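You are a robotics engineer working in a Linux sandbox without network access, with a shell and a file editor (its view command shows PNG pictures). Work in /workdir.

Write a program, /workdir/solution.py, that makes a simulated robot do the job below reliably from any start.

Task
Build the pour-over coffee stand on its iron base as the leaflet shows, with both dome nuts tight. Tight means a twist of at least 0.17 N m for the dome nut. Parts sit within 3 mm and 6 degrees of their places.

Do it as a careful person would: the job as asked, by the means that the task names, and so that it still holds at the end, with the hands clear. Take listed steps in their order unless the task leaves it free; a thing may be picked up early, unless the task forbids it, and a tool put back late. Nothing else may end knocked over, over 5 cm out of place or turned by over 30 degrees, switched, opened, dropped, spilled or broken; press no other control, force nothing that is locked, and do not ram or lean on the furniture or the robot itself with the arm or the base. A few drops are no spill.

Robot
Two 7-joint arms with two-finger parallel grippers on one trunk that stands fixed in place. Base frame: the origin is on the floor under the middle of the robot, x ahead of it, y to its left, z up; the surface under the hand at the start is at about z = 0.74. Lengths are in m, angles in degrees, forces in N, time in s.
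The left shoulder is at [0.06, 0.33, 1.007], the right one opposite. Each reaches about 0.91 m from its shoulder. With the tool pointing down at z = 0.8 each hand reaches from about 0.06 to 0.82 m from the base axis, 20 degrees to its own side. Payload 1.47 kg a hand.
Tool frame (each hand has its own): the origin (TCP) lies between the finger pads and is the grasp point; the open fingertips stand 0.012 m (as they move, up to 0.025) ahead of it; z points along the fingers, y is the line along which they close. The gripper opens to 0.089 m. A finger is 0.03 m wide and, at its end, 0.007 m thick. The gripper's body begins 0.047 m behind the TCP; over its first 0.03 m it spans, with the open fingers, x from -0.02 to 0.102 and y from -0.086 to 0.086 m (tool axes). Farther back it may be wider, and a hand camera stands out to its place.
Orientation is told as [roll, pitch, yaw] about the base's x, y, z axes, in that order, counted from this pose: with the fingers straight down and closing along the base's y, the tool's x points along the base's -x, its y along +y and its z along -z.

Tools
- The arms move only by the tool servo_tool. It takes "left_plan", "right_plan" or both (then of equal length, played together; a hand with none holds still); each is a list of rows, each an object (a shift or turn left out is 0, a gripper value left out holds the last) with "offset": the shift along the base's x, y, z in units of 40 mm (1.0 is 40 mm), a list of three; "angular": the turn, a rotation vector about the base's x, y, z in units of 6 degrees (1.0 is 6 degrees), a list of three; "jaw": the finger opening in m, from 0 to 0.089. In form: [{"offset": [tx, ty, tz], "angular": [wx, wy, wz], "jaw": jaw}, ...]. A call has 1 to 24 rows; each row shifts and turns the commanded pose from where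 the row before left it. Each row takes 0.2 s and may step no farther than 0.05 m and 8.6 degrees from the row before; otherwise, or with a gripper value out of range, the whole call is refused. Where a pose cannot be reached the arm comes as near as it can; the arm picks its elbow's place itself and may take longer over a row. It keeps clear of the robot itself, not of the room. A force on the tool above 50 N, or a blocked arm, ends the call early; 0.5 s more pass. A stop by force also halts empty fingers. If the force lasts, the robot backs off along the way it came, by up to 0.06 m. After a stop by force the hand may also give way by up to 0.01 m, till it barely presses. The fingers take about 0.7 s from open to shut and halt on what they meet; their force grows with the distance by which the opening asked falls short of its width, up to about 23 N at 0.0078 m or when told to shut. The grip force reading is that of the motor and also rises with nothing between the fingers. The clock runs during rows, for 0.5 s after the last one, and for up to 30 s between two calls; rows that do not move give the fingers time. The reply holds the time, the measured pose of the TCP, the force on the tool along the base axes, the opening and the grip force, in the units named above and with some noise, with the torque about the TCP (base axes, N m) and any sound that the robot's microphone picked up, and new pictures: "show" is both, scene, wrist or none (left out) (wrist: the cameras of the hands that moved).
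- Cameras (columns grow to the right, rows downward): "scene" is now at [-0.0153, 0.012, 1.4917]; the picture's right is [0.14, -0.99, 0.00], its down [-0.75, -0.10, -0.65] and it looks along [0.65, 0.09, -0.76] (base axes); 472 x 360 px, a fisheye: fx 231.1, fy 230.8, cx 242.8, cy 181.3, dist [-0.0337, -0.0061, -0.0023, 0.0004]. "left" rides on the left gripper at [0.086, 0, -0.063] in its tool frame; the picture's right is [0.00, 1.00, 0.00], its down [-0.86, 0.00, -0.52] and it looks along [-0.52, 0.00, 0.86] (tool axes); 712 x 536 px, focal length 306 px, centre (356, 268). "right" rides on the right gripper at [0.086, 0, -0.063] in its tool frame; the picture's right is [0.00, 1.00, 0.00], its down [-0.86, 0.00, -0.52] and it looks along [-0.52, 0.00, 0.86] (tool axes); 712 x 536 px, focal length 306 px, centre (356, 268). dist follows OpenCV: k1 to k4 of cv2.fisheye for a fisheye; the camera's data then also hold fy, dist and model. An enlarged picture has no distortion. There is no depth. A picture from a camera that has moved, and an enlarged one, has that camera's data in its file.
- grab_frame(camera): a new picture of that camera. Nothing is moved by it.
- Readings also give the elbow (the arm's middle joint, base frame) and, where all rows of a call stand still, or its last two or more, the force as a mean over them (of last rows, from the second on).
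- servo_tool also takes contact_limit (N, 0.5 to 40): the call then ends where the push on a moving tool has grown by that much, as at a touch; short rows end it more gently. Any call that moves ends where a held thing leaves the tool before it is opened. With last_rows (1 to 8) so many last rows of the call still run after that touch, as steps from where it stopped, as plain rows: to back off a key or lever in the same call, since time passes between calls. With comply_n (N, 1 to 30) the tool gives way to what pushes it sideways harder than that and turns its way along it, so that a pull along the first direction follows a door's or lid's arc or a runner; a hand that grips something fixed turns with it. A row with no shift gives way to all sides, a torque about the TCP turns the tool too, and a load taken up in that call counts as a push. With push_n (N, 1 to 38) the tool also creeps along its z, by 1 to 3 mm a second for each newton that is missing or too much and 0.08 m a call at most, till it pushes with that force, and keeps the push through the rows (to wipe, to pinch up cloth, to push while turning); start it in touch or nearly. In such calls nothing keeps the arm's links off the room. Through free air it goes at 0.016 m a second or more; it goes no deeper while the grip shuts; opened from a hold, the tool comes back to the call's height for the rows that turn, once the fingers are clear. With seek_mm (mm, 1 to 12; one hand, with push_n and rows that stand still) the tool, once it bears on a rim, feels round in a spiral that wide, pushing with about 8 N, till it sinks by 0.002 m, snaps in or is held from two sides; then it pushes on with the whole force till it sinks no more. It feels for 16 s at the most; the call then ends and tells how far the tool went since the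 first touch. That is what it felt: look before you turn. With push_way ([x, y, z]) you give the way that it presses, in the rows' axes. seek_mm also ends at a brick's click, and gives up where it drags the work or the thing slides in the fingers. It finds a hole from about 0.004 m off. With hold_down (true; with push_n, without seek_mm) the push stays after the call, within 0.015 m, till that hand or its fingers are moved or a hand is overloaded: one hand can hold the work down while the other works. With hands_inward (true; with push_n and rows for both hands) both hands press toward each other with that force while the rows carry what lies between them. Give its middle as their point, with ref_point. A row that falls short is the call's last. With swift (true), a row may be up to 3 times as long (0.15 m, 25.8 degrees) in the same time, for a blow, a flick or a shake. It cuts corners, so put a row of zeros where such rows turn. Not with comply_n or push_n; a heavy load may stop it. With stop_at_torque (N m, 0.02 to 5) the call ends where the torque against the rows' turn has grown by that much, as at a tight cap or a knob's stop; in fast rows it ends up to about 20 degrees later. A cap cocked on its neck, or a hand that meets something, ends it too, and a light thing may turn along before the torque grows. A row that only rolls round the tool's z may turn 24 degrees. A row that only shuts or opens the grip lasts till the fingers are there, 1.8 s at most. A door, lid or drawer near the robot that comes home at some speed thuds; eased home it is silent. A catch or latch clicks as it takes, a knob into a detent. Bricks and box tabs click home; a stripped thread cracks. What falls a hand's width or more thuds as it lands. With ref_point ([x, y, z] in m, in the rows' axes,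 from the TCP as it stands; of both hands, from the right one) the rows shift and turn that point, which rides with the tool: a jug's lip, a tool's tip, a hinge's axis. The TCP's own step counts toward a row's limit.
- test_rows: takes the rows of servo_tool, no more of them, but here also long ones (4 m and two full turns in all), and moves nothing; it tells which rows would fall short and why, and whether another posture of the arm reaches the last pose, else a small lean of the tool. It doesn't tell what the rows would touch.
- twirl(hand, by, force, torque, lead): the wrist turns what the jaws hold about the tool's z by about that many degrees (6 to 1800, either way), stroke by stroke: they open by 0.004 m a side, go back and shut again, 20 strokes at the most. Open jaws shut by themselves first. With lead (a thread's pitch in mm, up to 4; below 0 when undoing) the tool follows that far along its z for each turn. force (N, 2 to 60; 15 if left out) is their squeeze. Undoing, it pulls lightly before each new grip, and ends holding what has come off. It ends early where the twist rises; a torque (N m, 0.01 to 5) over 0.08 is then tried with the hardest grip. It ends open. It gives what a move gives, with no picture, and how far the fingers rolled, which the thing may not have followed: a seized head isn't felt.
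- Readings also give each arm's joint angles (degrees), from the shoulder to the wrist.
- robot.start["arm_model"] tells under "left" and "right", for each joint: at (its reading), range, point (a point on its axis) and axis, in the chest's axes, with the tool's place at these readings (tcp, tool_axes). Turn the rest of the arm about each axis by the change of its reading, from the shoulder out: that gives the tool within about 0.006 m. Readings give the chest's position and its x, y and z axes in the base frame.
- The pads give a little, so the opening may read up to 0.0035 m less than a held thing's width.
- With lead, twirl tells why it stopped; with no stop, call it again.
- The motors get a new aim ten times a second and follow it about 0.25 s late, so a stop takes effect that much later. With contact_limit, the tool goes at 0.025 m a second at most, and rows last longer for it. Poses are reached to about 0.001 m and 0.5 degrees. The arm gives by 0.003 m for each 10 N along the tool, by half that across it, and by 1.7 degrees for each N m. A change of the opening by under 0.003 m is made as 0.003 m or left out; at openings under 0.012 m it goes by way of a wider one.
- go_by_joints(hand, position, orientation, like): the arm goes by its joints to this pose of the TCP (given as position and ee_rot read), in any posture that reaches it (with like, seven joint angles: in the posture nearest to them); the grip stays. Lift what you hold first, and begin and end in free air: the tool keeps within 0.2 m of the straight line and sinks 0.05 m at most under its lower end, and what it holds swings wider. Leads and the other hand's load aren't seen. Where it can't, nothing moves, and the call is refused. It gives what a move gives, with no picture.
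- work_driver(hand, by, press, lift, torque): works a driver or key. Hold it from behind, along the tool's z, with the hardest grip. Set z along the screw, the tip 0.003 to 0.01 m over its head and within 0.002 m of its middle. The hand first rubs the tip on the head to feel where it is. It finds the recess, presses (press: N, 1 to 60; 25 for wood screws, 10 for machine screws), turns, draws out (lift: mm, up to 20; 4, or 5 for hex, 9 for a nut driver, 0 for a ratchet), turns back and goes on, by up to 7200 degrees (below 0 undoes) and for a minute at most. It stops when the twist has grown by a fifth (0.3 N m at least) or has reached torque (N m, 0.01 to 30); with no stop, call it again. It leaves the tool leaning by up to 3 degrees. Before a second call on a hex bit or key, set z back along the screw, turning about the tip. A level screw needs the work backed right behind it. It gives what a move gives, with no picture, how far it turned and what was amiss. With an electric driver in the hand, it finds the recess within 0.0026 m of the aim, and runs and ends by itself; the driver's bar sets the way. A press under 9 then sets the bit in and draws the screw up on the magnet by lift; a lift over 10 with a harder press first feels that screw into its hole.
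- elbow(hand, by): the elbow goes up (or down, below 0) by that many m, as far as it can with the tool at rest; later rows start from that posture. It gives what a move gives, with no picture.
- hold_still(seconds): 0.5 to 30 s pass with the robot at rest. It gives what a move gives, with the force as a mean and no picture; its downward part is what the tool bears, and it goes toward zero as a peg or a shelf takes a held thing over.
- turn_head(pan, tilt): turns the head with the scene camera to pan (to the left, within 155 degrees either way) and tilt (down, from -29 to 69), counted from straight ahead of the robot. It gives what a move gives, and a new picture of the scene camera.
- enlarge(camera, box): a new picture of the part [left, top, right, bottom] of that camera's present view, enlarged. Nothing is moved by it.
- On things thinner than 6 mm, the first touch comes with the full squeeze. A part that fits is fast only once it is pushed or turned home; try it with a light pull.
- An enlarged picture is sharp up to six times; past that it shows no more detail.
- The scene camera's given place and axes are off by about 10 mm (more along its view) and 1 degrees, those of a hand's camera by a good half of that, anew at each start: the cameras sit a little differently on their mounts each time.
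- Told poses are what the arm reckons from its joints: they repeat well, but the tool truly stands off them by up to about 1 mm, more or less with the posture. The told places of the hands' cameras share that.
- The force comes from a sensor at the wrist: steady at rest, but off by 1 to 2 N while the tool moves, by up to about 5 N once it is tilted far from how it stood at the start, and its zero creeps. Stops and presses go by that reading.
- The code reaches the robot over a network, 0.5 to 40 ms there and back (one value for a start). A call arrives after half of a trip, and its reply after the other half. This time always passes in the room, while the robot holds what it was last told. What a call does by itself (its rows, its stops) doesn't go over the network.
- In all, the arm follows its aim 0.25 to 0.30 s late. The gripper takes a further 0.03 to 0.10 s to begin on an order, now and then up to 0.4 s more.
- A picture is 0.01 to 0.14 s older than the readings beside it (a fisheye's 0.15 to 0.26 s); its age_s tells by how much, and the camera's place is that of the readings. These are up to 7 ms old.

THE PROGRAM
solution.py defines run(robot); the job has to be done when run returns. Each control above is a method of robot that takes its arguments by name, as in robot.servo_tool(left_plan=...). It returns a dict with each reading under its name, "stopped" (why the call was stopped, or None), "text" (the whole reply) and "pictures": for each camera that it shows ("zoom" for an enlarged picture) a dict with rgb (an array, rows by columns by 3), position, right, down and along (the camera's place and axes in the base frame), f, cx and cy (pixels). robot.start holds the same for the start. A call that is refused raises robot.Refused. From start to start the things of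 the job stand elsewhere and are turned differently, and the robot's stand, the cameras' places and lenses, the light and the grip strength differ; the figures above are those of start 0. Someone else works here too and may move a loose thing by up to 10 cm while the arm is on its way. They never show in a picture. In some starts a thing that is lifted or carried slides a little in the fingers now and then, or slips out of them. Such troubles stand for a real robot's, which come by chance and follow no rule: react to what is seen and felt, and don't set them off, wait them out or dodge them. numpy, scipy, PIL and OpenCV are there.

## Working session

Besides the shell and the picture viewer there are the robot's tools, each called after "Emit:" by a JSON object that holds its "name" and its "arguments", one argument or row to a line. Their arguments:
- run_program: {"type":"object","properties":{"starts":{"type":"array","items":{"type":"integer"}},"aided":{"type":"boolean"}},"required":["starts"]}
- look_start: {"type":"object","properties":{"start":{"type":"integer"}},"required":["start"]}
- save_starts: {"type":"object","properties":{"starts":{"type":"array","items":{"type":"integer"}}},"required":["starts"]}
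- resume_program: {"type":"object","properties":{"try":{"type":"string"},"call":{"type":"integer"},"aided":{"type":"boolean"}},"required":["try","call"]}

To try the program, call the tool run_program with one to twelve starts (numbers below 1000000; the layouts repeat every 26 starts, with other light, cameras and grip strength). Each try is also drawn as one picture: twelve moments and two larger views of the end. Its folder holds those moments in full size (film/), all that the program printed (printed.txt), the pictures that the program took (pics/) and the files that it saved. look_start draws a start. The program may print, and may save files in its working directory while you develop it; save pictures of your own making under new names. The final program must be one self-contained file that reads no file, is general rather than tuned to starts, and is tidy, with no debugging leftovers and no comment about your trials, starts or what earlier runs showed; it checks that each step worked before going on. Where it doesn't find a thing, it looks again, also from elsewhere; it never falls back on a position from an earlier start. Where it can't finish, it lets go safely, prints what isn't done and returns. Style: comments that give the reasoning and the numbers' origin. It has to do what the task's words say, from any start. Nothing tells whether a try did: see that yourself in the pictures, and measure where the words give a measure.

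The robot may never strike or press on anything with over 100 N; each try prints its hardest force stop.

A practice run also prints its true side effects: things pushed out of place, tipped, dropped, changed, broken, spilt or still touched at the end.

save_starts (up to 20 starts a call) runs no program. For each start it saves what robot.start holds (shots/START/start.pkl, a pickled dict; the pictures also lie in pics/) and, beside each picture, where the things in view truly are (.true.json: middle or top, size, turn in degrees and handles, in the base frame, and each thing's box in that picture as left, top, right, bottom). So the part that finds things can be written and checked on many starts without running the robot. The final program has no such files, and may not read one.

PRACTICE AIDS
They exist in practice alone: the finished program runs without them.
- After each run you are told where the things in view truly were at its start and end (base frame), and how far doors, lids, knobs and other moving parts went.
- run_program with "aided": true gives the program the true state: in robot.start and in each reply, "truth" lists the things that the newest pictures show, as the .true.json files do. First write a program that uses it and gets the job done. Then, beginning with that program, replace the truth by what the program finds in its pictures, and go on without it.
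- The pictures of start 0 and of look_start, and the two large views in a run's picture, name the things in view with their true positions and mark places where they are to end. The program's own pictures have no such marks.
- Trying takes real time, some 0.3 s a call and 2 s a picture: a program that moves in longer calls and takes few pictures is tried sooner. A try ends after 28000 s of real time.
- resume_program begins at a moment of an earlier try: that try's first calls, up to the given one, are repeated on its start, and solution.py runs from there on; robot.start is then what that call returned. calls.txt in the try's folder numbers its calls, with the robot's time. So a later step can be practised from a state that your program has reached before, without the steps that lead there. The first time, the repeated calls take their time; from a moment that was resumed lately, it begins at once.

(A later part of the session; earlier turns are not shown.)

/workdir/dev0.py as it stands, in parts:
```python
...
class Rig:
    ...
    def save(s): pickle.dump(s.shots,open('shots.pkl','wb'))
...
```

View /workdir/runs/045_start84567/film.png

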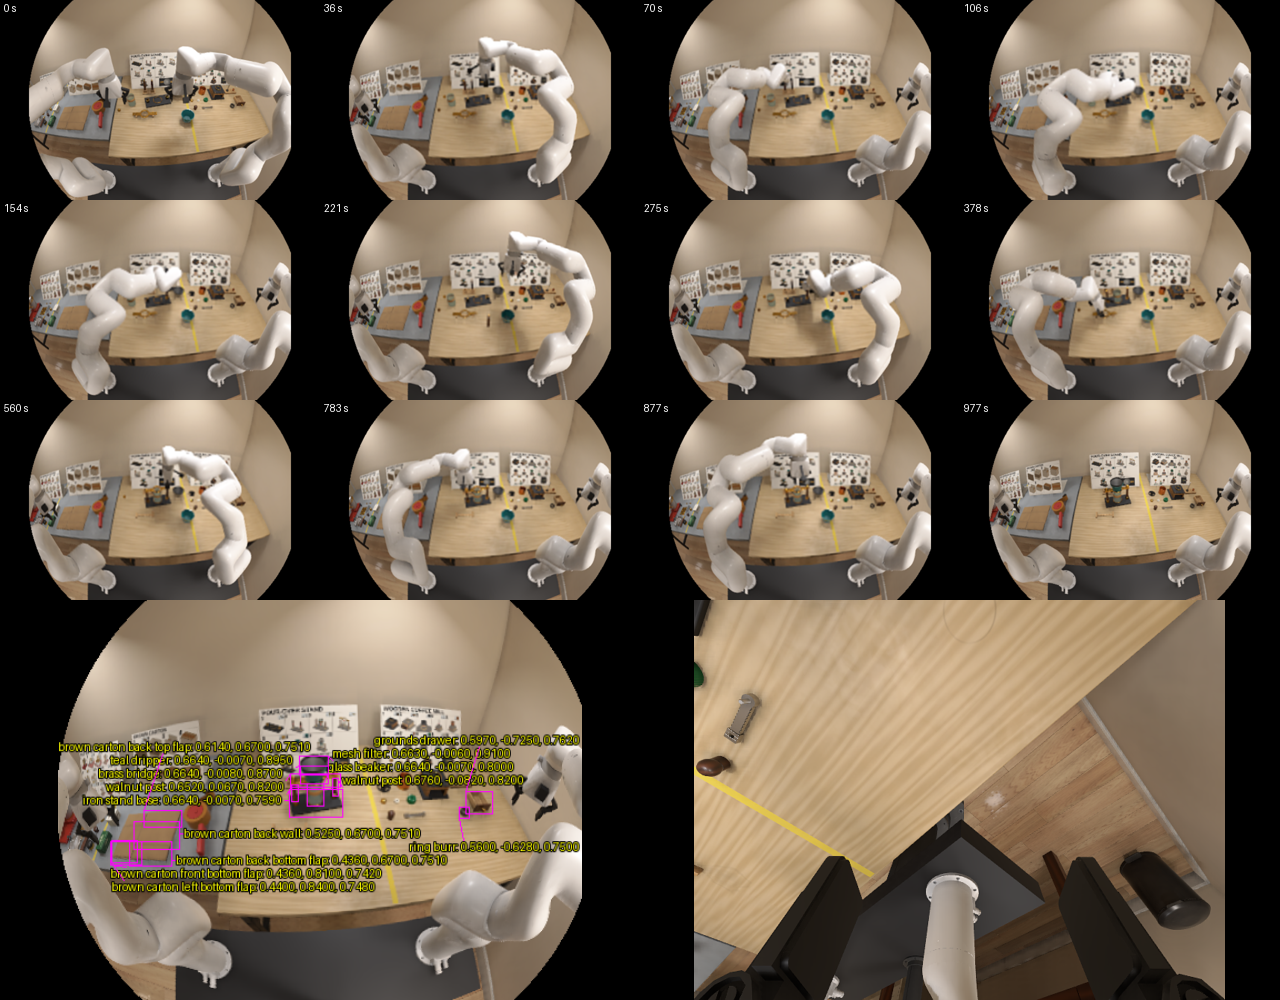

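View /workdir/runs/045_start73456/film.png

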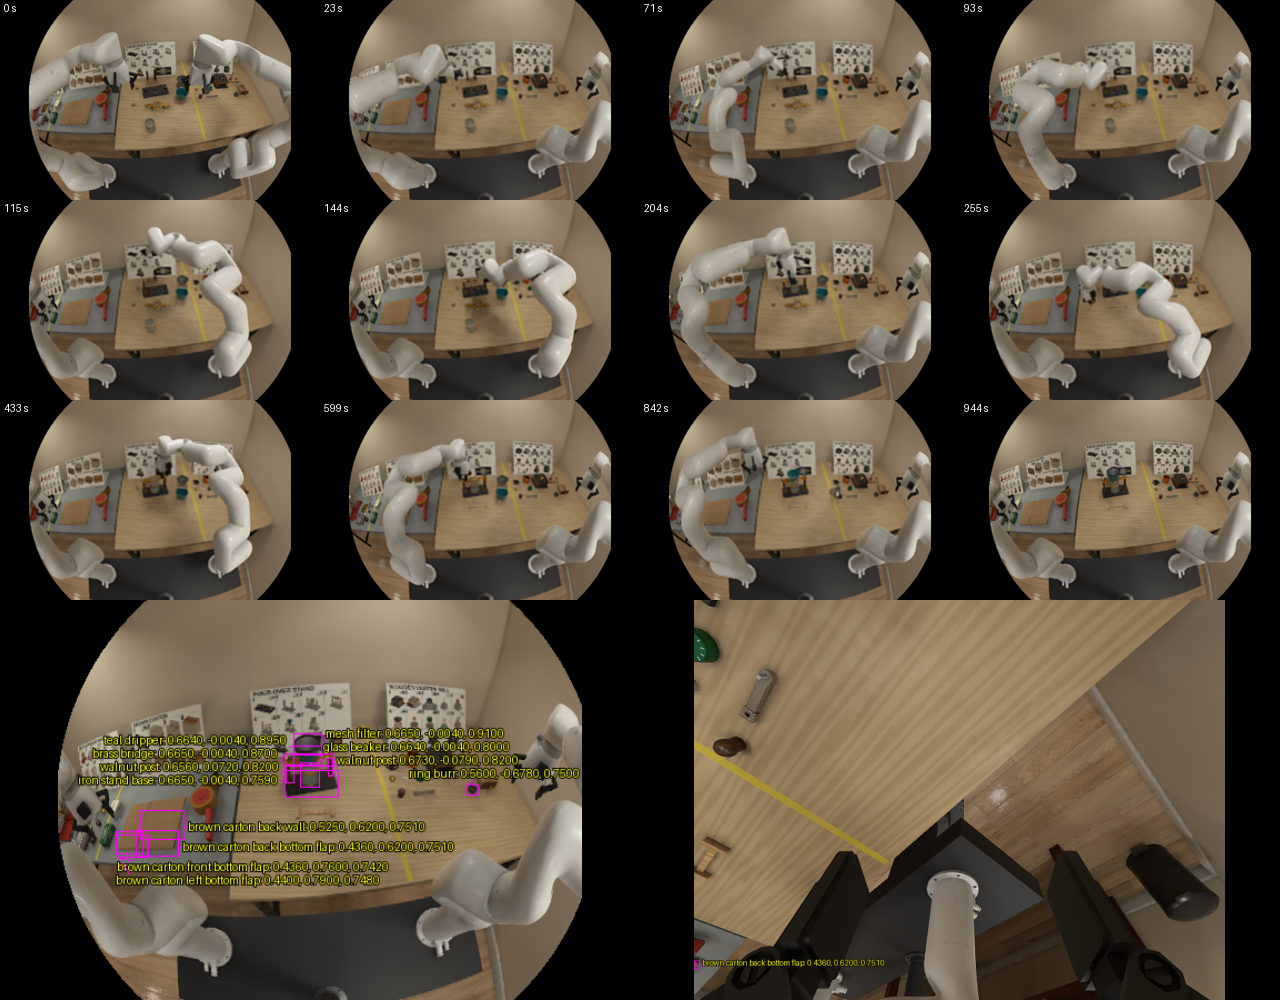

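```bash
cd /workdir && ls runs/045_start84567/pics | grep -v json | head -80; grep -n "def " solution.py | sed -n 1,140p
```

```text
000_left.png
000_right.png
000_scene.png
005_left.png
008_left.png
012_left.png
015_left.png
019_left.png
022_left.png
026_left.png
031_right.png
034_right.png
038_right.png
041_right.png
045_right.png
048_right.png
052_right.png
057_left.png
059_left.png
060_zoom.png
065_left.png
072_left.png
073_zoom.png
089_left.png
090_zoom.png
104_left.png
105_zoom.png
120_left.png
121_zoom.png
135_left.png
136_zoom.png
155_left.png
165_left.png
168_left.png
172_left.png
175_left.png
178_left.png
181_left.png
186_right.png
189_right.png
192_right.png
195_right.png
199_right.png
202_right.png
205_right.png
206_zoom.png
211_right.png
217_right.png
218_zoom.png
237_right.png
238_zoom.png
241_right.png
244_right.png
245_zoom.png
249_right.png
255_right.png
256_zoom.png
275_right.png
276_zoom.png
281_left.png
283_left.png
284_zoom.png
288_left.png
294_left.png
305_left.png
306_zoom.png
309_left.png
312_left.png
313_zoom.png
317_left.png
323_left.png
335_left.png
336_zoom.png
340_left.png
342_left.png
343_zoom.png
347_left.png
352_left.png
363_right.png
365_right.png
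40:def shift(x=0.0, y=0.0, z=0.0):
46:def spin(x=0.0, y=0.0, z=0.0):
53:def apply(pose, points):
57:def inverse(pose):
61:def turn_between(a, b):
66:def heading(vector):
70:def lean(pose):
75:def apart(a, b):
80:def wrap(angle, period=360):
106:def block(half_x, half_y, z0, z1, x=0.0, y=0.0):
111:def lathe(*profile):
118:def rounded(corners, radius):
125:def solid(corners, *cues):
129:def mark(corners, *cues, sign=1, window=None):
182:def shape_at(kind, pose):
191:def tip_ahead(opening):
196:def finger_blocks(opening, sizes=((16, 7, 0, 16), (16, 13, 16, 42), (19, 24, 42, 55), (20, 41, 55, 85))):
206:def filled(bodies):
214:def hand_points(opening, width):
228:def facets(kind):
237:def told_camera(picture):
247:    def __init__(self, picture, tool, eye, opening):
255:    def mount(self, eye):
262:    def local(self, points):
265:    def project(self, points):
269:    def scale(self, points):
273:    def hull(self, corners):
279:    def hiding(self, bodies):
289:def watching(views, points):
296:def sample(image, uv, border=cv2.BORDER_REPLICATE):
301:def is_free(mask, uv):
305:def outside(polygon, points):
315:def outline(shape, pose, view, mask, spacing):
346:def clearest(changes, cues):
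351:def nearest_edges(view, line, span):
381:def fit(shape, guess, views, freedom=ON_TABLE, spans=(3, 2, 1.2, 0.7, 0.5), frame=None):
426:def scan(shape, guesses, views, radius, step, axes=np.eye(3)[:2]):
453:def level_map(views, heights, area):
470:def blobs(views, cue, heights, size, area):
480:def calibrate(views):
503:    def mount(x):
506:    def meet(x):
531:def hand(x, y, z, yaw=0.0, tilt=0.0, roll=0.0):
539:    def __init__(self, robot, side):
550:    def read(self, reply):
557:    def spare_reach(self, pose):
568:    def leaned(self, pose, spare=4 * MM):
578:    def bearing(self, pose):
581:    def line(self, goal, count, start=None):
596:    def swing(self, pose):
612:    def servo(self, rows, **options):
625:    def follow(self, poses, step=0.03, rest=2, jaw=None, **options):
641:    def go(self, *poses, rest=2, **options):
655:    def rise(self, height, **options):
658:    def feel(self, goal, step, limit=5):
673:    def twirl(self, **options):
679:    def settle(self):
682:    def set_jaw(self, opening):
685:    def look(self, at=None):
712:    def __init__(self, kind, pose):
716:    def shape(self):
719:    def bodies(self, pose=None):
723:    def corners(self, pose=None):
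726:    def gap(self, points, least=20 * MM):
734:    def covers(self, place):
758:def sightings(kind, views, table, area, others):
778:def own_area(views, table, base):
793:def middle(kind):
798:def lying(kind, step, propped=0):
806:def likely_poses(part, views, table, area):
824:def try_pose(kind, guess, views, first_views):
847:def search(part, hints, views, first_views, table, area):
849:    def best(guesses):
859:def tumbled(nut, views):
880:def station(arm, place, nudge=NUDGES[0]):
885:def refine_mount(arm, views):
900:def survey(arm, nudge):
922:def tips_at(height, width, yaw=0, tilt=0):
927:def sidelong(height, width, tilt, past):
933:def tiptoe(height, width, yaw, tilt, past=9):
948:def grips(tools, opening, width, flaw=0):
953:def makeshifts(tools, opening, width, flaw=1):
1000:def clearance(poses, points, things):
1005:def best_turn(arm, kind, grip, pose, things):
1028:def holds(arms, kind, pose, things, seat=False):
1034:def best_plan(at_start, at_end, failed):
1046:def free_spots(arms, near, area, table, things):
1061:def way_across(arm, goal, points, things):
1078:    def pose(self):
1088:def socket(kind, pose):
1094:    def __init__(self, robot):
1103:    def of_kind(self, kind):
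1106:    def loose(self):
1109:    def others(self, *things):
1114:    def look_round(self):
1125:    def find_parts(self, own_views):
1152:    def without(parts, views):
1155:    def look_again(self, seat):
1185:    def use(self, arm):
1193:    def fly(self, goal):
1200:    def travel(self, goal):
1211:    def clear_of(self, part, tool):
1218:    def unhidden(self, thing, views):
1231:    def see(self, thing, views):
1242:    def locate(self, thing, views):
1249:    def update(self, thing, pose):
1255:    def expect(self, parts, view):
1262:    def measure_grip(self, views, background=()):
1287:    def inspect(self, part, seat):
1317:    def take(self, part, plan, wary):
1353:    def holding(self):
1357:    def tool_for(self, pose, plan):
1364:    def edge_in(self, seated, depth, attempt):
1375:        def tool(share, aside, height):
1378:        def dip():
1398:    def put(self, seat, plan):
1402:        def goal(height):
1405:        def still_to_go():
1439:    def set_aside(self, spot, plan):
1449:    def screw(self, seat):
1468:    def release(self):
1479:    def obstacles(self, part):
1484:    def relays(self, part, at_part, at_seat):
1486:        def rated(pose, *stages):
1502:    def fetch(self, seat, wary):
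1527:    def free_hand(self):
1541:    def bring(self, seat, wary):
1558:    def fit_part(self, seat):
1578:    def far_first(self, seats):
1583:    def build(self):
1597:    def finish(self):
1610:def run(robot):
```

```bash
cd /workdir && sed -n 1255,1617p solution.py; python3 - <<'E'
from PIL import Image
d='runs/045_start84567/pics/'
n=['060_zoom','073_zoom','090_zoom','105_zoom','121_zoom','136_zoom','072_left','135_left','155_left']
W=520;H=400
im=Image.new('RGB',(3*W,3*H))
for i,k in enumerate(n):
    a=Image.open(d+k+'.png').convert('RGB'); a.thumbnail((W,H)); im.paste(a,((i%3)*W,(i//3)*H))
im.save('/tmp/m84567.png')
E
```

```text
    def expect(self, parts, view):
        """Make sure that no part is gone from a place which the view shows well."""
        for part in parts:
            seen = self.see(part, [view])
            if seen.count > 60 and seen.support < 0.35:
                raise Trouble(f'the {part.kind} is not where it was')

    def measure_grip(self, views, background=()):
        """See how the held part sits in the fingers, leaving out bodies behind it that would mislead.

        Returns whether it was seen clearly.
        """
        part, tool = self.held, views[0].tool
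        part.pose = tool @ self.in_hand
        if not self.holding():
            raise Trouble(f'the {part.kind} is no longer in the fingers')
        views = [view.hiding(background) for view in views]
        # The bridge's ring can also roll between the pads.
        freedom, rolls = (IN_HAND[:5] + (5,), range(-20, 21, 2)) if part.kind == 'bridge' else (IN_HAND, [0])
        seen = fit(part.shape, part.pose, views, freedom, frame=tool)
        if seen.support < 0.75:  # it may have slid farther than a fit reaches
            guesses = [tool @ spin(y=angle) @ self.in_hand @ spin(z=roll)
                       for angle in range(-24, 25, 2) for roll in rolls]
            for _, guess in scan(part.shape, guesses, views, 10 * MM, MM, tool[:3, ::2].T)[:3]:
                other = fit(part.shape, guess, views, freedom, frame=tool)
                if other.support > seen.support + 0.1 and other.count > 0.5 * seen.count:
                    seen = other
        if seen.support < 0.4:
            return False
        part.pose, self.in_hand = seen.pose, inverse(tool) @ seen.pose
        return True

    def inspect(self, part, seat):
        """See that the part sits in its seat, and note just where.

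        A slantwise look shows heights and leans, but is a millimetre unsure along its own way. So
        the cones, which have the most play, get a second look from the side. The limits are the
        task's 3 mm and 6 degrees, less 1 mm sideways and 1 degree for this measurement's own error.
        """
        arm, base, views = self.arm, self.stand[0], []
        yaws, freedom = ((90, -170), LOOSE) if part.kind in CONES else ((-170,), IN_SEAT)
        part.pose = seat.pose() @ spin(z=heading((inverse(seat.pose()) @ part.pose)[:3, 0]))
        for yaw in yaws:
            self.fly(shift(*base.pose[:2, 3]) @ spin(z=yaw * arm.sign) @ hand(0.09, 0, HIGH))
            arm.set_jaw(OPEN)
            views += [arm.look(), arm.look(part.corners())]
        on_base = inverse(base.pose) @ part.pose
        self.locate(base, views[::2])
        part.pose = base.pose @ on_base
        views = [view.hiding(socket(part.kind, part.pose)) for view in self.unhidden(part, views)]
        seen = fit(part.shape, part.pose, views, freedom)
        off = inverse(part.pose) @ seen.pose
        close = np.linalg.norm(off[:3, 3]) < 3 * MM and apart(seen.pose, part.pose) < 2 * MM and lean(off) < 5
        if seen.support < 0.4:
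            raise Trouble(f'the {part.kind} is not seen in its place')
        if not close:
            part.pose = seen.pose
            raise Askew(f'the {part.kind} does not sit right')
        part.pose = part.pose @ shift(*off[:2, 3])

    # ------------------------------------------------------------ taking and setting down

    def take(self, part, plan, wary):
        """Grip a part. If wary, see first that no loose part has been moved."""
        arm, self.grip = plan.arm, plan.grip
        self.use(arm)
        part.pose = part.pose @ spin(z=plan.pick_turn)
        self.fly(self.clear_of(part, part.pose @ plan.grip.tool))
        if wary:
            arm.settle()
            self.expect(self.loose(), arm.look())
        arm.go(self.clear_of(part, part.pose @ plan.grip.tool), jaw=plan.grip.opening)
        views = [arm.look(), arm.look(part.corners())]
        # Only so close a look tells which way up a nut is. One that is high up sits on its stud.
        if part.kind == 'nut' and part.pose[2, 3] < arm.table + POST_WOOD:
            seen = tumbled(part, self.unhidden(part, views))
            if seen.support > max(0.6, self.see(part, views).support + 0.15):
                part.pose = seen.pose
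                raise Askew('the nut does not rest as it seemed from afar')
        self.locate(part, views)
        tool = part.pose @ plan.grip.tool
        arm.go(self.clear_of(part, tool), rest=0)
        touched = arm.feel(tool @ BACK, 5 * MM) or arm.feel(tool, 5 * MM)
        # Within the last 3 mm, the tips have only met what the part rests on.
        if np.linalg.norm((arm.pose - tool)[:3, 3]) > (3 if touched else 5) * MM:
            raise Trouble(f'the fingers did not get all the way to the {part.kind}')
        if touched:
            arm.rise(1.5 * MM)
        seen = self.see(part, [arm.look()])
        if seen.support < 0.35 or apart(seen.pose, part.pose) > 4 * MM:
            raise Trouble(f'the {part.kind} is not between the fingers')
        arm.set_jaw(0)
        self.held, self.in_hand = part, inverse(arm.pose) @ part.pose
        if not self.holding():
            width, self.held = arm.opening, None
            arm.set_jaw(plan.grip.opening)
            raise Trouble(f'the fingers closed to {width / MM:.0f} mm on the {part.kind}')

    def holding(self):
        """Whether the opening fits the part; the pads give by up to 3.5 mm."""
        return self.held is not None and max(self.grip.width - 6 * MM, MM) < self.arm.opening < self.grip.width + 5 * MM

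    def tool_for(self, pose, plan):
        """The tool pose that brings the held part to the pose, turned about as planned."""
        period = KINDS[self.held.kind].period
        turn = heading((spin(z=plan.put_turn) @ plan.grip.tool @ self.in_hand)[:3, 0])
        turn -= wrap(turn, period) if period else 0
        return pose @ spin(z=turn) @ inverse(self.in_hand)

    def edge_in(self, seated, depth, attempt):
        """Start the held part's foot into its hole edge first. Returns whether it met the rim.

        A socket leaves 0.35 mm a side, less than the arm's error, and a foot that is dragged over
        the rim turns the part in the fingers. Leaned toward a diagonal, so that this side is 5.5 mm
        lower, the foot dips into the hole from 3.5 mm aside. It is moved till it bears on the wall,
        let down along it and set upright.
        """
        arm, reach = self.arm, FOOT[self.held.kind]
        slant = math.degrees(math.asin(5.5 * MM / (2 * reach)))

        def tool(share, aside, height):
            return shift(z=height) @ seated @ edge @ shift(aside * MM) @ spin(y=share * slant) @ inverse(edge)

        def dip():
            return (arm.pose @ edge - seated @ edge)[2, 3] + 0.3 * MM

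        # Each attempt goes on to the next diagonal toward which the arm can lean.
        for diagonal in range(attempt, attempt + 4):
            edge = self.in_hand @ spin(z=45 + 90 * diagonal) @ shift(reach)
            if arm.spare_reach(tool(1, 3.5, depth + 12 * MM)) > 5 * MM:
                break
        arm.go(tool(1, -3.5, depth + 12 * MM), step=0.01, rest=0)
        if not arm.feel(tool(1, -3.5, depth - 14 * MM), 1.2 * MM, 3):
            return False
        arm.follow([tool(1, 2.1, dip())], 1.5 * MM, rest=1)
        arm.feel(tool(1, 2.1, dip() - 3.3 * MM), MM, 3)
        height = dip()
        # The part gives way in the fingers, so the push against the wall has to go on all the while.
        arm.follow([tool(share, 3.5 - 1.4 * share, height) for share in (0.85, 0.7, 0.55, 0.4, 0.2, 0)])
        if not arm.feel(tool(0, 2.1, height - 4 * MM), 1.5 * MM):
            arm.follow([tool(0, 0.7, height - 4 * MM)], rest=0)
        return True

    def put(self, seat, plan):
        """Bring the held part into its seat, by sight and then by feel."""
        arm, part = self.arm, self.held

        def goal(height):
            return arm.leaned(shift(z=height) @ self.tool_for(seat.pose(), plan))

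        def still_to_go():
            return (arm.pose @ self.in_hand - seat.pose())[2, 3]

        # From a little behind, the camera sees the seat beside the part's foot. The long bridge
        # would hide the base's ends from there, so it is held off sideways, toward the robot.
        way = wrap(heading(seat.pose()[:3, 1]), 180) if part.kind == 'bridge' else heading(goal(0)[:3, 0])
        behind = shift(*-25 * MM * spin(z=way)[:3, 0])
        self.travel(behind @ goal(seat.depth + 15 * MM))
        for attempt in range(5):
            views = [arm.look()]
            if part.kind in ('post', 'nut'):
                views.append(arm.look(np.vstack([apply(seat.pose(), block(15, 15, 0, 25)),
                                                 apply(arm.pose @ self.in_hand, block(15, 15, 0, 20))])))
            if not self.measure_grip(views, socket(part.kind, seat.pose())):
                raise Trouble(f'the {part.kind} is not seen clearly in the fingers')
            self.locate(seat.host, views)
            arm.go(goal(seat.depth + 15 * MM), step=0.01, rest=0)
            tight = part.kind == 'post' or (attempt and part.kind in FOOT)
            started = not tight or self.edge_in(goal(0), seat.depth, attempt)
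            touched = started and arm.feel(shift(z=-10 * MM - still_to_go()) @ arm.aim, 1.5 * MM)
            # A part that has missed stands a whole depth too high, and a nut meets its thread 8 mm up.
            # A filter that touches early has slid along its slanted wall, and thus sideways too.
            limit = {'nut': 10 * MM, 'filter': 3 * MM}.get(part.kind, min(0.65 * seat.depth, 7 * MM))
            if touched and still_to_go() < limit:
                arm.settle()
                # Nothing centres a cone within its play. The arm moves in steps of about a
                # millimetre, so it is set right only if it has strayed by most of one.
                if part.kind in CONES and apart(arm.pose, goal(0)) > 0.7 * MM:
                    arm.follow([shift(*(goal(0) - arm.pose)[:2, 3]) @ arm.aim], rest=1)
                return
            arm.go(arm.leaned(shift(z=seat.depth + 15 * MM - still_to_go()) @ arm.aim), step=0.01, rest=0)
            arm.go(arm.leaned(behind @ goal(seat.depth + 15 * MM)), step=0.01)
        raise Trouble(f'the {part.kind} does not go into its place')

    def set_aside(self, spot, plan):
        """Set the held part down in a pose on the table."""
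        arm, part = self.arm, self.held
        self.travel(shift(z=25 * MM) @ self.tool_for(spot, plan))
        self.measure_grip([arm.look()])
        arm.go(shift(z=15 * MM) @ self.tool_for(spot, plan), step=0.01)
        arm.feel(shift(z=-10 * MM) @ self.tool_for(spot, plan), 1.5 * MM, 3)
        self.release()
        part.pose = shift(*(part.pose - spot)[:2, 3]) @ spot

    def screw(self, seat):
        """Run the nut down its M6 thread (1 mm a turn, six turns) and tighten it.

        The task wants 0.17 N m; 0.25 is asked for, since the wrist's torque reading is off by a few
        hundredths. The hand creeps by up to 0.5 mm a stroke and would ride off the knurl, so after
        every few strokes it is set back onto the stud's axis, with its tips 5 mm over the bridge.
        """
        arm = self.arm
        home = shift(*(arm.pose @ self.in_hand)[:2, 3], seat.pose()[2, 3]) @ tips_at(5, 24)
        for _ in range(10):
            stopped = arm.twirl(by=600, lead=1.0, torque=0.25)
            if stopped:
                break
            arm.go(arm.leaned(home @ spin(z=heading((inverse(home) @ arm.pose)[:3, 0]))), step=0.01)
        if 'torque asked for' not in (stopped or ''):
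            self.held = None
            arm.set_jaw(self.grip.opening)
            raise Trouble('the nut does not come tight')

    def release(self):
        """Open by 7 mm a side and draw back along the fingers, then rise clear."""
        arm, part = self.arm, self.held
        part.pose, self.held = arm.pose @ self.in_hand, None
        arm.set_jaw(min(self.grip.opening, arm.opening + 14 * MM))
        clear = self.clear_of(part, arm.aim)
        arm.go(arm.leaned(arm.aim @ BACK), step=0.01, rest=0)
        arm.go(clear, rest=0)

    # ------------------------------------------------------------ the steps

    def obstacles(self, part):
        """What a hand at the part has to keep clear of; not the neighbour's place if it lies in it."""
        return [thing for thing in self.others(part)
                if thing.kind != 'neighbour' or thing.gap(part.corners()) > 0]

    def relays(self, part, at_part, at_seat):
        """Poses on the table from which the part could go on: (merit, part, pose, plan to get there)."""
        def rated(pose, *stages):
            legs = [best_plan(start, end, self.failed) for start, end in zip(stages, stages[1:])]
            merits = [leg.merit for leg in legs]
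            # Each leg is a further chance of a mishap.
            return 0.8 * min(merits) + 0.2 * np.mean(merits) - 2 * MM * (len(legs) - 1), part, pose, legs[0]

        things, fallen = self.others(part), lean(part.pose) > 30
        # A nut is so short that the fingers which stand it up reach past its foot; it drops that far.
        drop = shift(z=8 * MM if fallen and part.kind == 'nut' else 0)
        for spot in free_spots(self.arms, part.pose, self.area, self.arm.table, things):
            at_spot = holds(self.arms, part.kind, drop @ spot, things)
            yield rated(spot, at_part, at_spot, at_seat)
            for side in lying(part.kind, 90) if fallen else []:
                at_side = holds(self.arms, part.kind, spot @ side, things)
                yield rated(spot @ side, at_part, at_side, at_spot, at_seat)

    def fetch(self, seat, wary):
        """Take a part for the seat, by way of free spots if no one grip can do it all."""
        parts = [part for part in self.loose() if part.kind == seat.kind]
        for stage in range(4):
            in_seat = [part for part in parts if apart(part.pose, seat.pose()) < 10 * MM]
            at_seat = holds(self.arms, seat.kind, seat.pose(), self.others(seat.host, *in_seat), seat=True)
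            at_part = {part: holds(self.arms, part.kind, part.pose, self.obstacles(part)) for part in parts}
            plans = {part: best_plan(at_part[part], at_seat, self.failed) for part in parts}
            part = max(parts, key=lambda part: plans[part].merit)
            plan, spot = plans[part], None
            if plan.merit < 2 * MM and stage < 3:
                relay = max((relay for part in parts for relay in self.relays(part, at_part[part], at_seat)),
                            key=lambda relay: relay[0])
                if relay[0] > plan.merit:
                    _, part, spot, plan = relay
            # The hand's model is generous and the approach ends at a touch, so a tight plan is still tried.
            if plan.merit < -16 * MM:
                break
            table = self.arm.table
            self.take(part, plan, wary)
            if spot is None:
                return part, plan
            self.set_aside(shift(z=self.arm.table - table) @ spot, plan)
        raise Trouble(f'no hand can get at the {seat.kind} and its place')

    def free_hand(self):
        """After a mishap, put a part that is still held on a free spot, or just draw back."""
        arm, part = self.arm, self.held
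        if self.holding():
            grip, things = dataclasses.replace(self.grip, tool=inverse(self.in_hand)), self.others(part)
            spots = free_spots([arm], arm.pose, self.area, arm.table, things)
            poses = spots + [spot @ side for spot in spots for side in lying(part.kind, 90)]
            options = [(*best_turn(arm, part.kind, grip, pose, things), pose) for pose in poses]
            merit, turn, pose = max(options, key=lambda option: min(option[0], 0))
            self.set_aside(pose, Plan(merit, arm, grip, 0, turn))
        else:
            self.held = None
            arm.follow([arm.leaned(arm.aim @ BACK)], step=0.01, rest=0)

    def bring(self, seat, wary):
        """Get a part into the seat, and let go of it there."""
        for part in self.loose():
            off = inverse(seat.pose()) @ part.pose
            if part.kind == seat.kind == 'nut' and apart(off, shift()) < 3 * MM and abs(off[2, 3]) < 12 * MM:
                # This one is on its stud already, so it must not be lifted.
                at_part = holds(self.arms, 'nut', part.pose, self.others(part, seat.host), seat=True)
                self.take(part, best_plan(at_part, at_part, self.failed), wary)
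                break
        else:
            part, plan = self.fetch(seat, wary)
            self.put(seat, plan)
        if part.kind == 'nut':
            self.screw(seat)
        self.release()
        return part

    def fit_part(self, seat):
        """One of the leaflet's steps, with fresh starts after a mishap."""
        mishap = None
        for _ in range(15):
            try:
                if mishap and not isinstance(mishap, Askew):
                    self.free_hand()
                    self.look_again(seat)
                part = self.bring(seat, wary=not mishap)
                self.inspect(part, seat)
                self.stand.append(part)
                return part
            except self.mishaps as trouble:
                print(f'Fitting the {seat.kind}: {trouble}.')
                self.failed[self.arm, self.grip] += 1
                mishap = trouble
                if isinstance(mishap, Lost):
                    break
        raise Trouble(f'the {seat.kind} could not be fitted')

    def far_first(self, seats):
        """Seats for a pair of parts, so ordered that the second part is not carried past the first."""
        source = next(part for part in self.loose() if part.kind == seats[0].kind)
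        return sorted(seats, key=lambda seat: -apart(seat.pose(), source.pose))

    def build(self):
        """The leaflet's steps in their order. The heights are those of the parts' shapes."""
        base, ends = self.stand[0], (SOCKET_X, -SOCKET_X)
        for seat in self.far_first([Seat('post', base, shift(x, 0, PLATE_TOP), SOCKET_TOP - PLATE_TOP) for x in ends]):
            self.fit_part(seat)
        self.fit_part(Seat('beaker', base, shift(z=PLATE_TOP), 6 * MM))
        bridge = self.fit_part(Seat('bridge', base, shift(z=PLATE_TOP + POST_WOOD), POST_TOP - POST_WOOD))
        for seat in self.far_first([Seat('nut', bridge, shift(x, 0, BRIDGE_THICK), 12 * MM) for x in ends]):
            self.fit_part(seat)
        dripper = self.fit_part(Seat('dripper', bridge, shift(z=-4 * MM), 12 * MM))
        # The filter has 2 mm of play. It goes on the base's axis, or that would add to the dripper's play.
        x, y = (inverse(dripper.pose) @ base.pose)[:2, 3]
        self.fit_part(Seat('filter', dripper, shift(x, y, 16.5 * MM), 50 * MM))

    def finish(self):
        """Put down what is still held, take the hand away, and tell what is not done."""
        try:
            if self.held is not None:
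                self.free_hand()
            self.fly(station(self.arm, PARK))
        except self.mishaps as trouble:
            print(f'Clearing away: {trouble}.')
        undone = Counter({kind: facts.count for kind, facts in KINDS.items() if kind != 'base'})
        undone -= Counter(part.kind for part in self.stand)
        print(f'Not in place: {", ".join(undone.elements())}.' if undone else 'The stand is built.')


def run(robot):
    job = Job(robot)
    try:
        job.look_round()
        job.build()
    except job.mishaps as trouble:
        print(f'Giving up: {trouble}.')
    job.finish()
```

View /tmp/m84567.png

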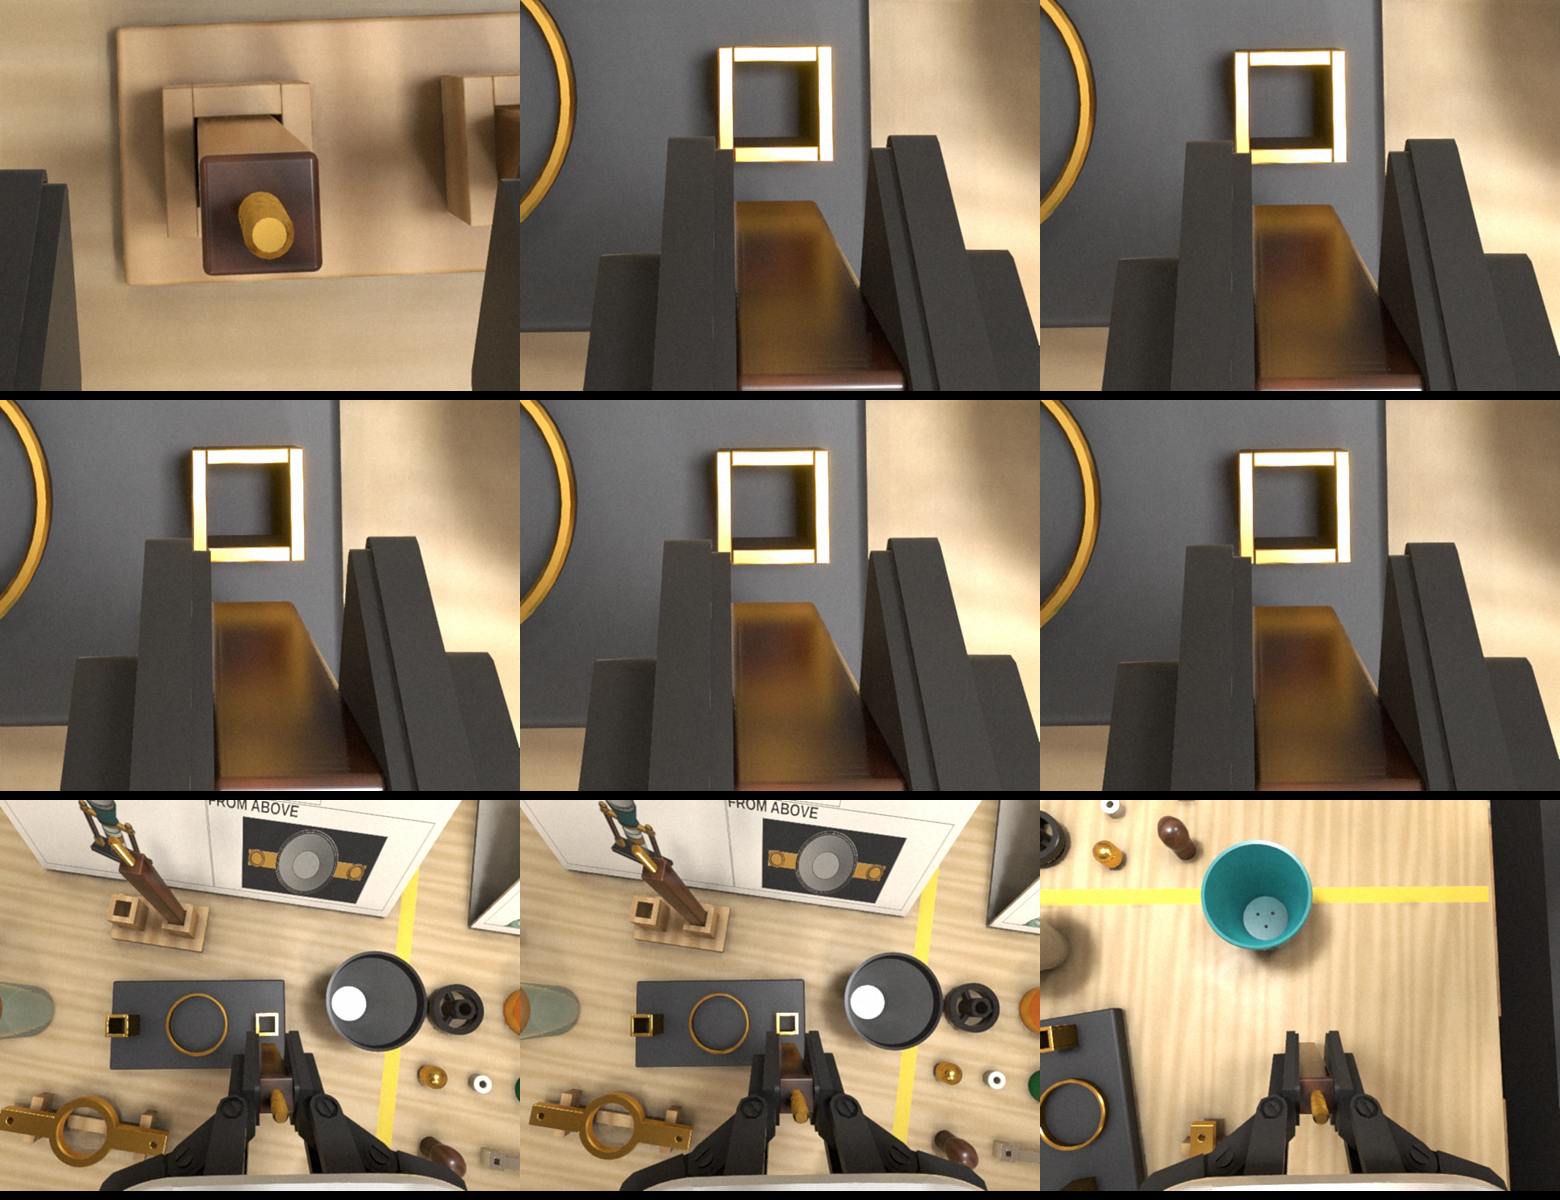

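```bash
cd /workdir && ls; cat build.sh; ls src* 2>/dev/null
```

```text
__pycache__
ba.py
build.sh
dbg.py
dev0.py
final_v1.py
final_v2.py
final_v3.py
final_v4.py
geo.py
lg.sh
mont.py
ov.sh
pics
resume.sh
runs
shots
solution.py
src
src_bak_0140
src_bak_0425
src_bak_0630
src_bak_0830
src_bak_1100
start0
tmp
tw.sh
#!/bin/bash
cd /workdir
if [ "$1" = dev ]; then cat src/[a-z]_*.py > solution.py; [ -n "$2" ] && cat "$2" >> solution.py
else cat src/[a-y]_*.py | grep -v '^ *D(' > solution.py; fi
python3 -m py_compile solution.py && wc -l solution.py
src:
a_head.py
b_shapes.py
c_vision.py
d_arm.py
e_find.py
f_plan.py
g_job.py
z_dev.py

src_bak_0140:
a_head.py
b_shapes.py
c_vision.py
d_arm.py
e_find.py
f_plan.py
g_job.py
z_dev.py

src_bak_0425:
a_head.py
b_shapes.py
c_vision.py
d_arm.py
e_find.py
f_plan.py
g_job.py
z_dev.py

src_bak_0630:
a_head.py
b_shapes.py
c_vision.py
d_arm.py
e_find.py
f_plan.py
g_job.py
z_dev.py

src_bak_0830:
a_head.py
b_shapes.py
c_vision.py
d_arm.py
e_find.py
f_plan.py
g_job.py
z_dev.py

src_bak_1100:
a_head.py
b_shapes.py
c_vision.py
d_arm.py
e_find.py
f_plan.py
g_job.py
z_dev.py
```

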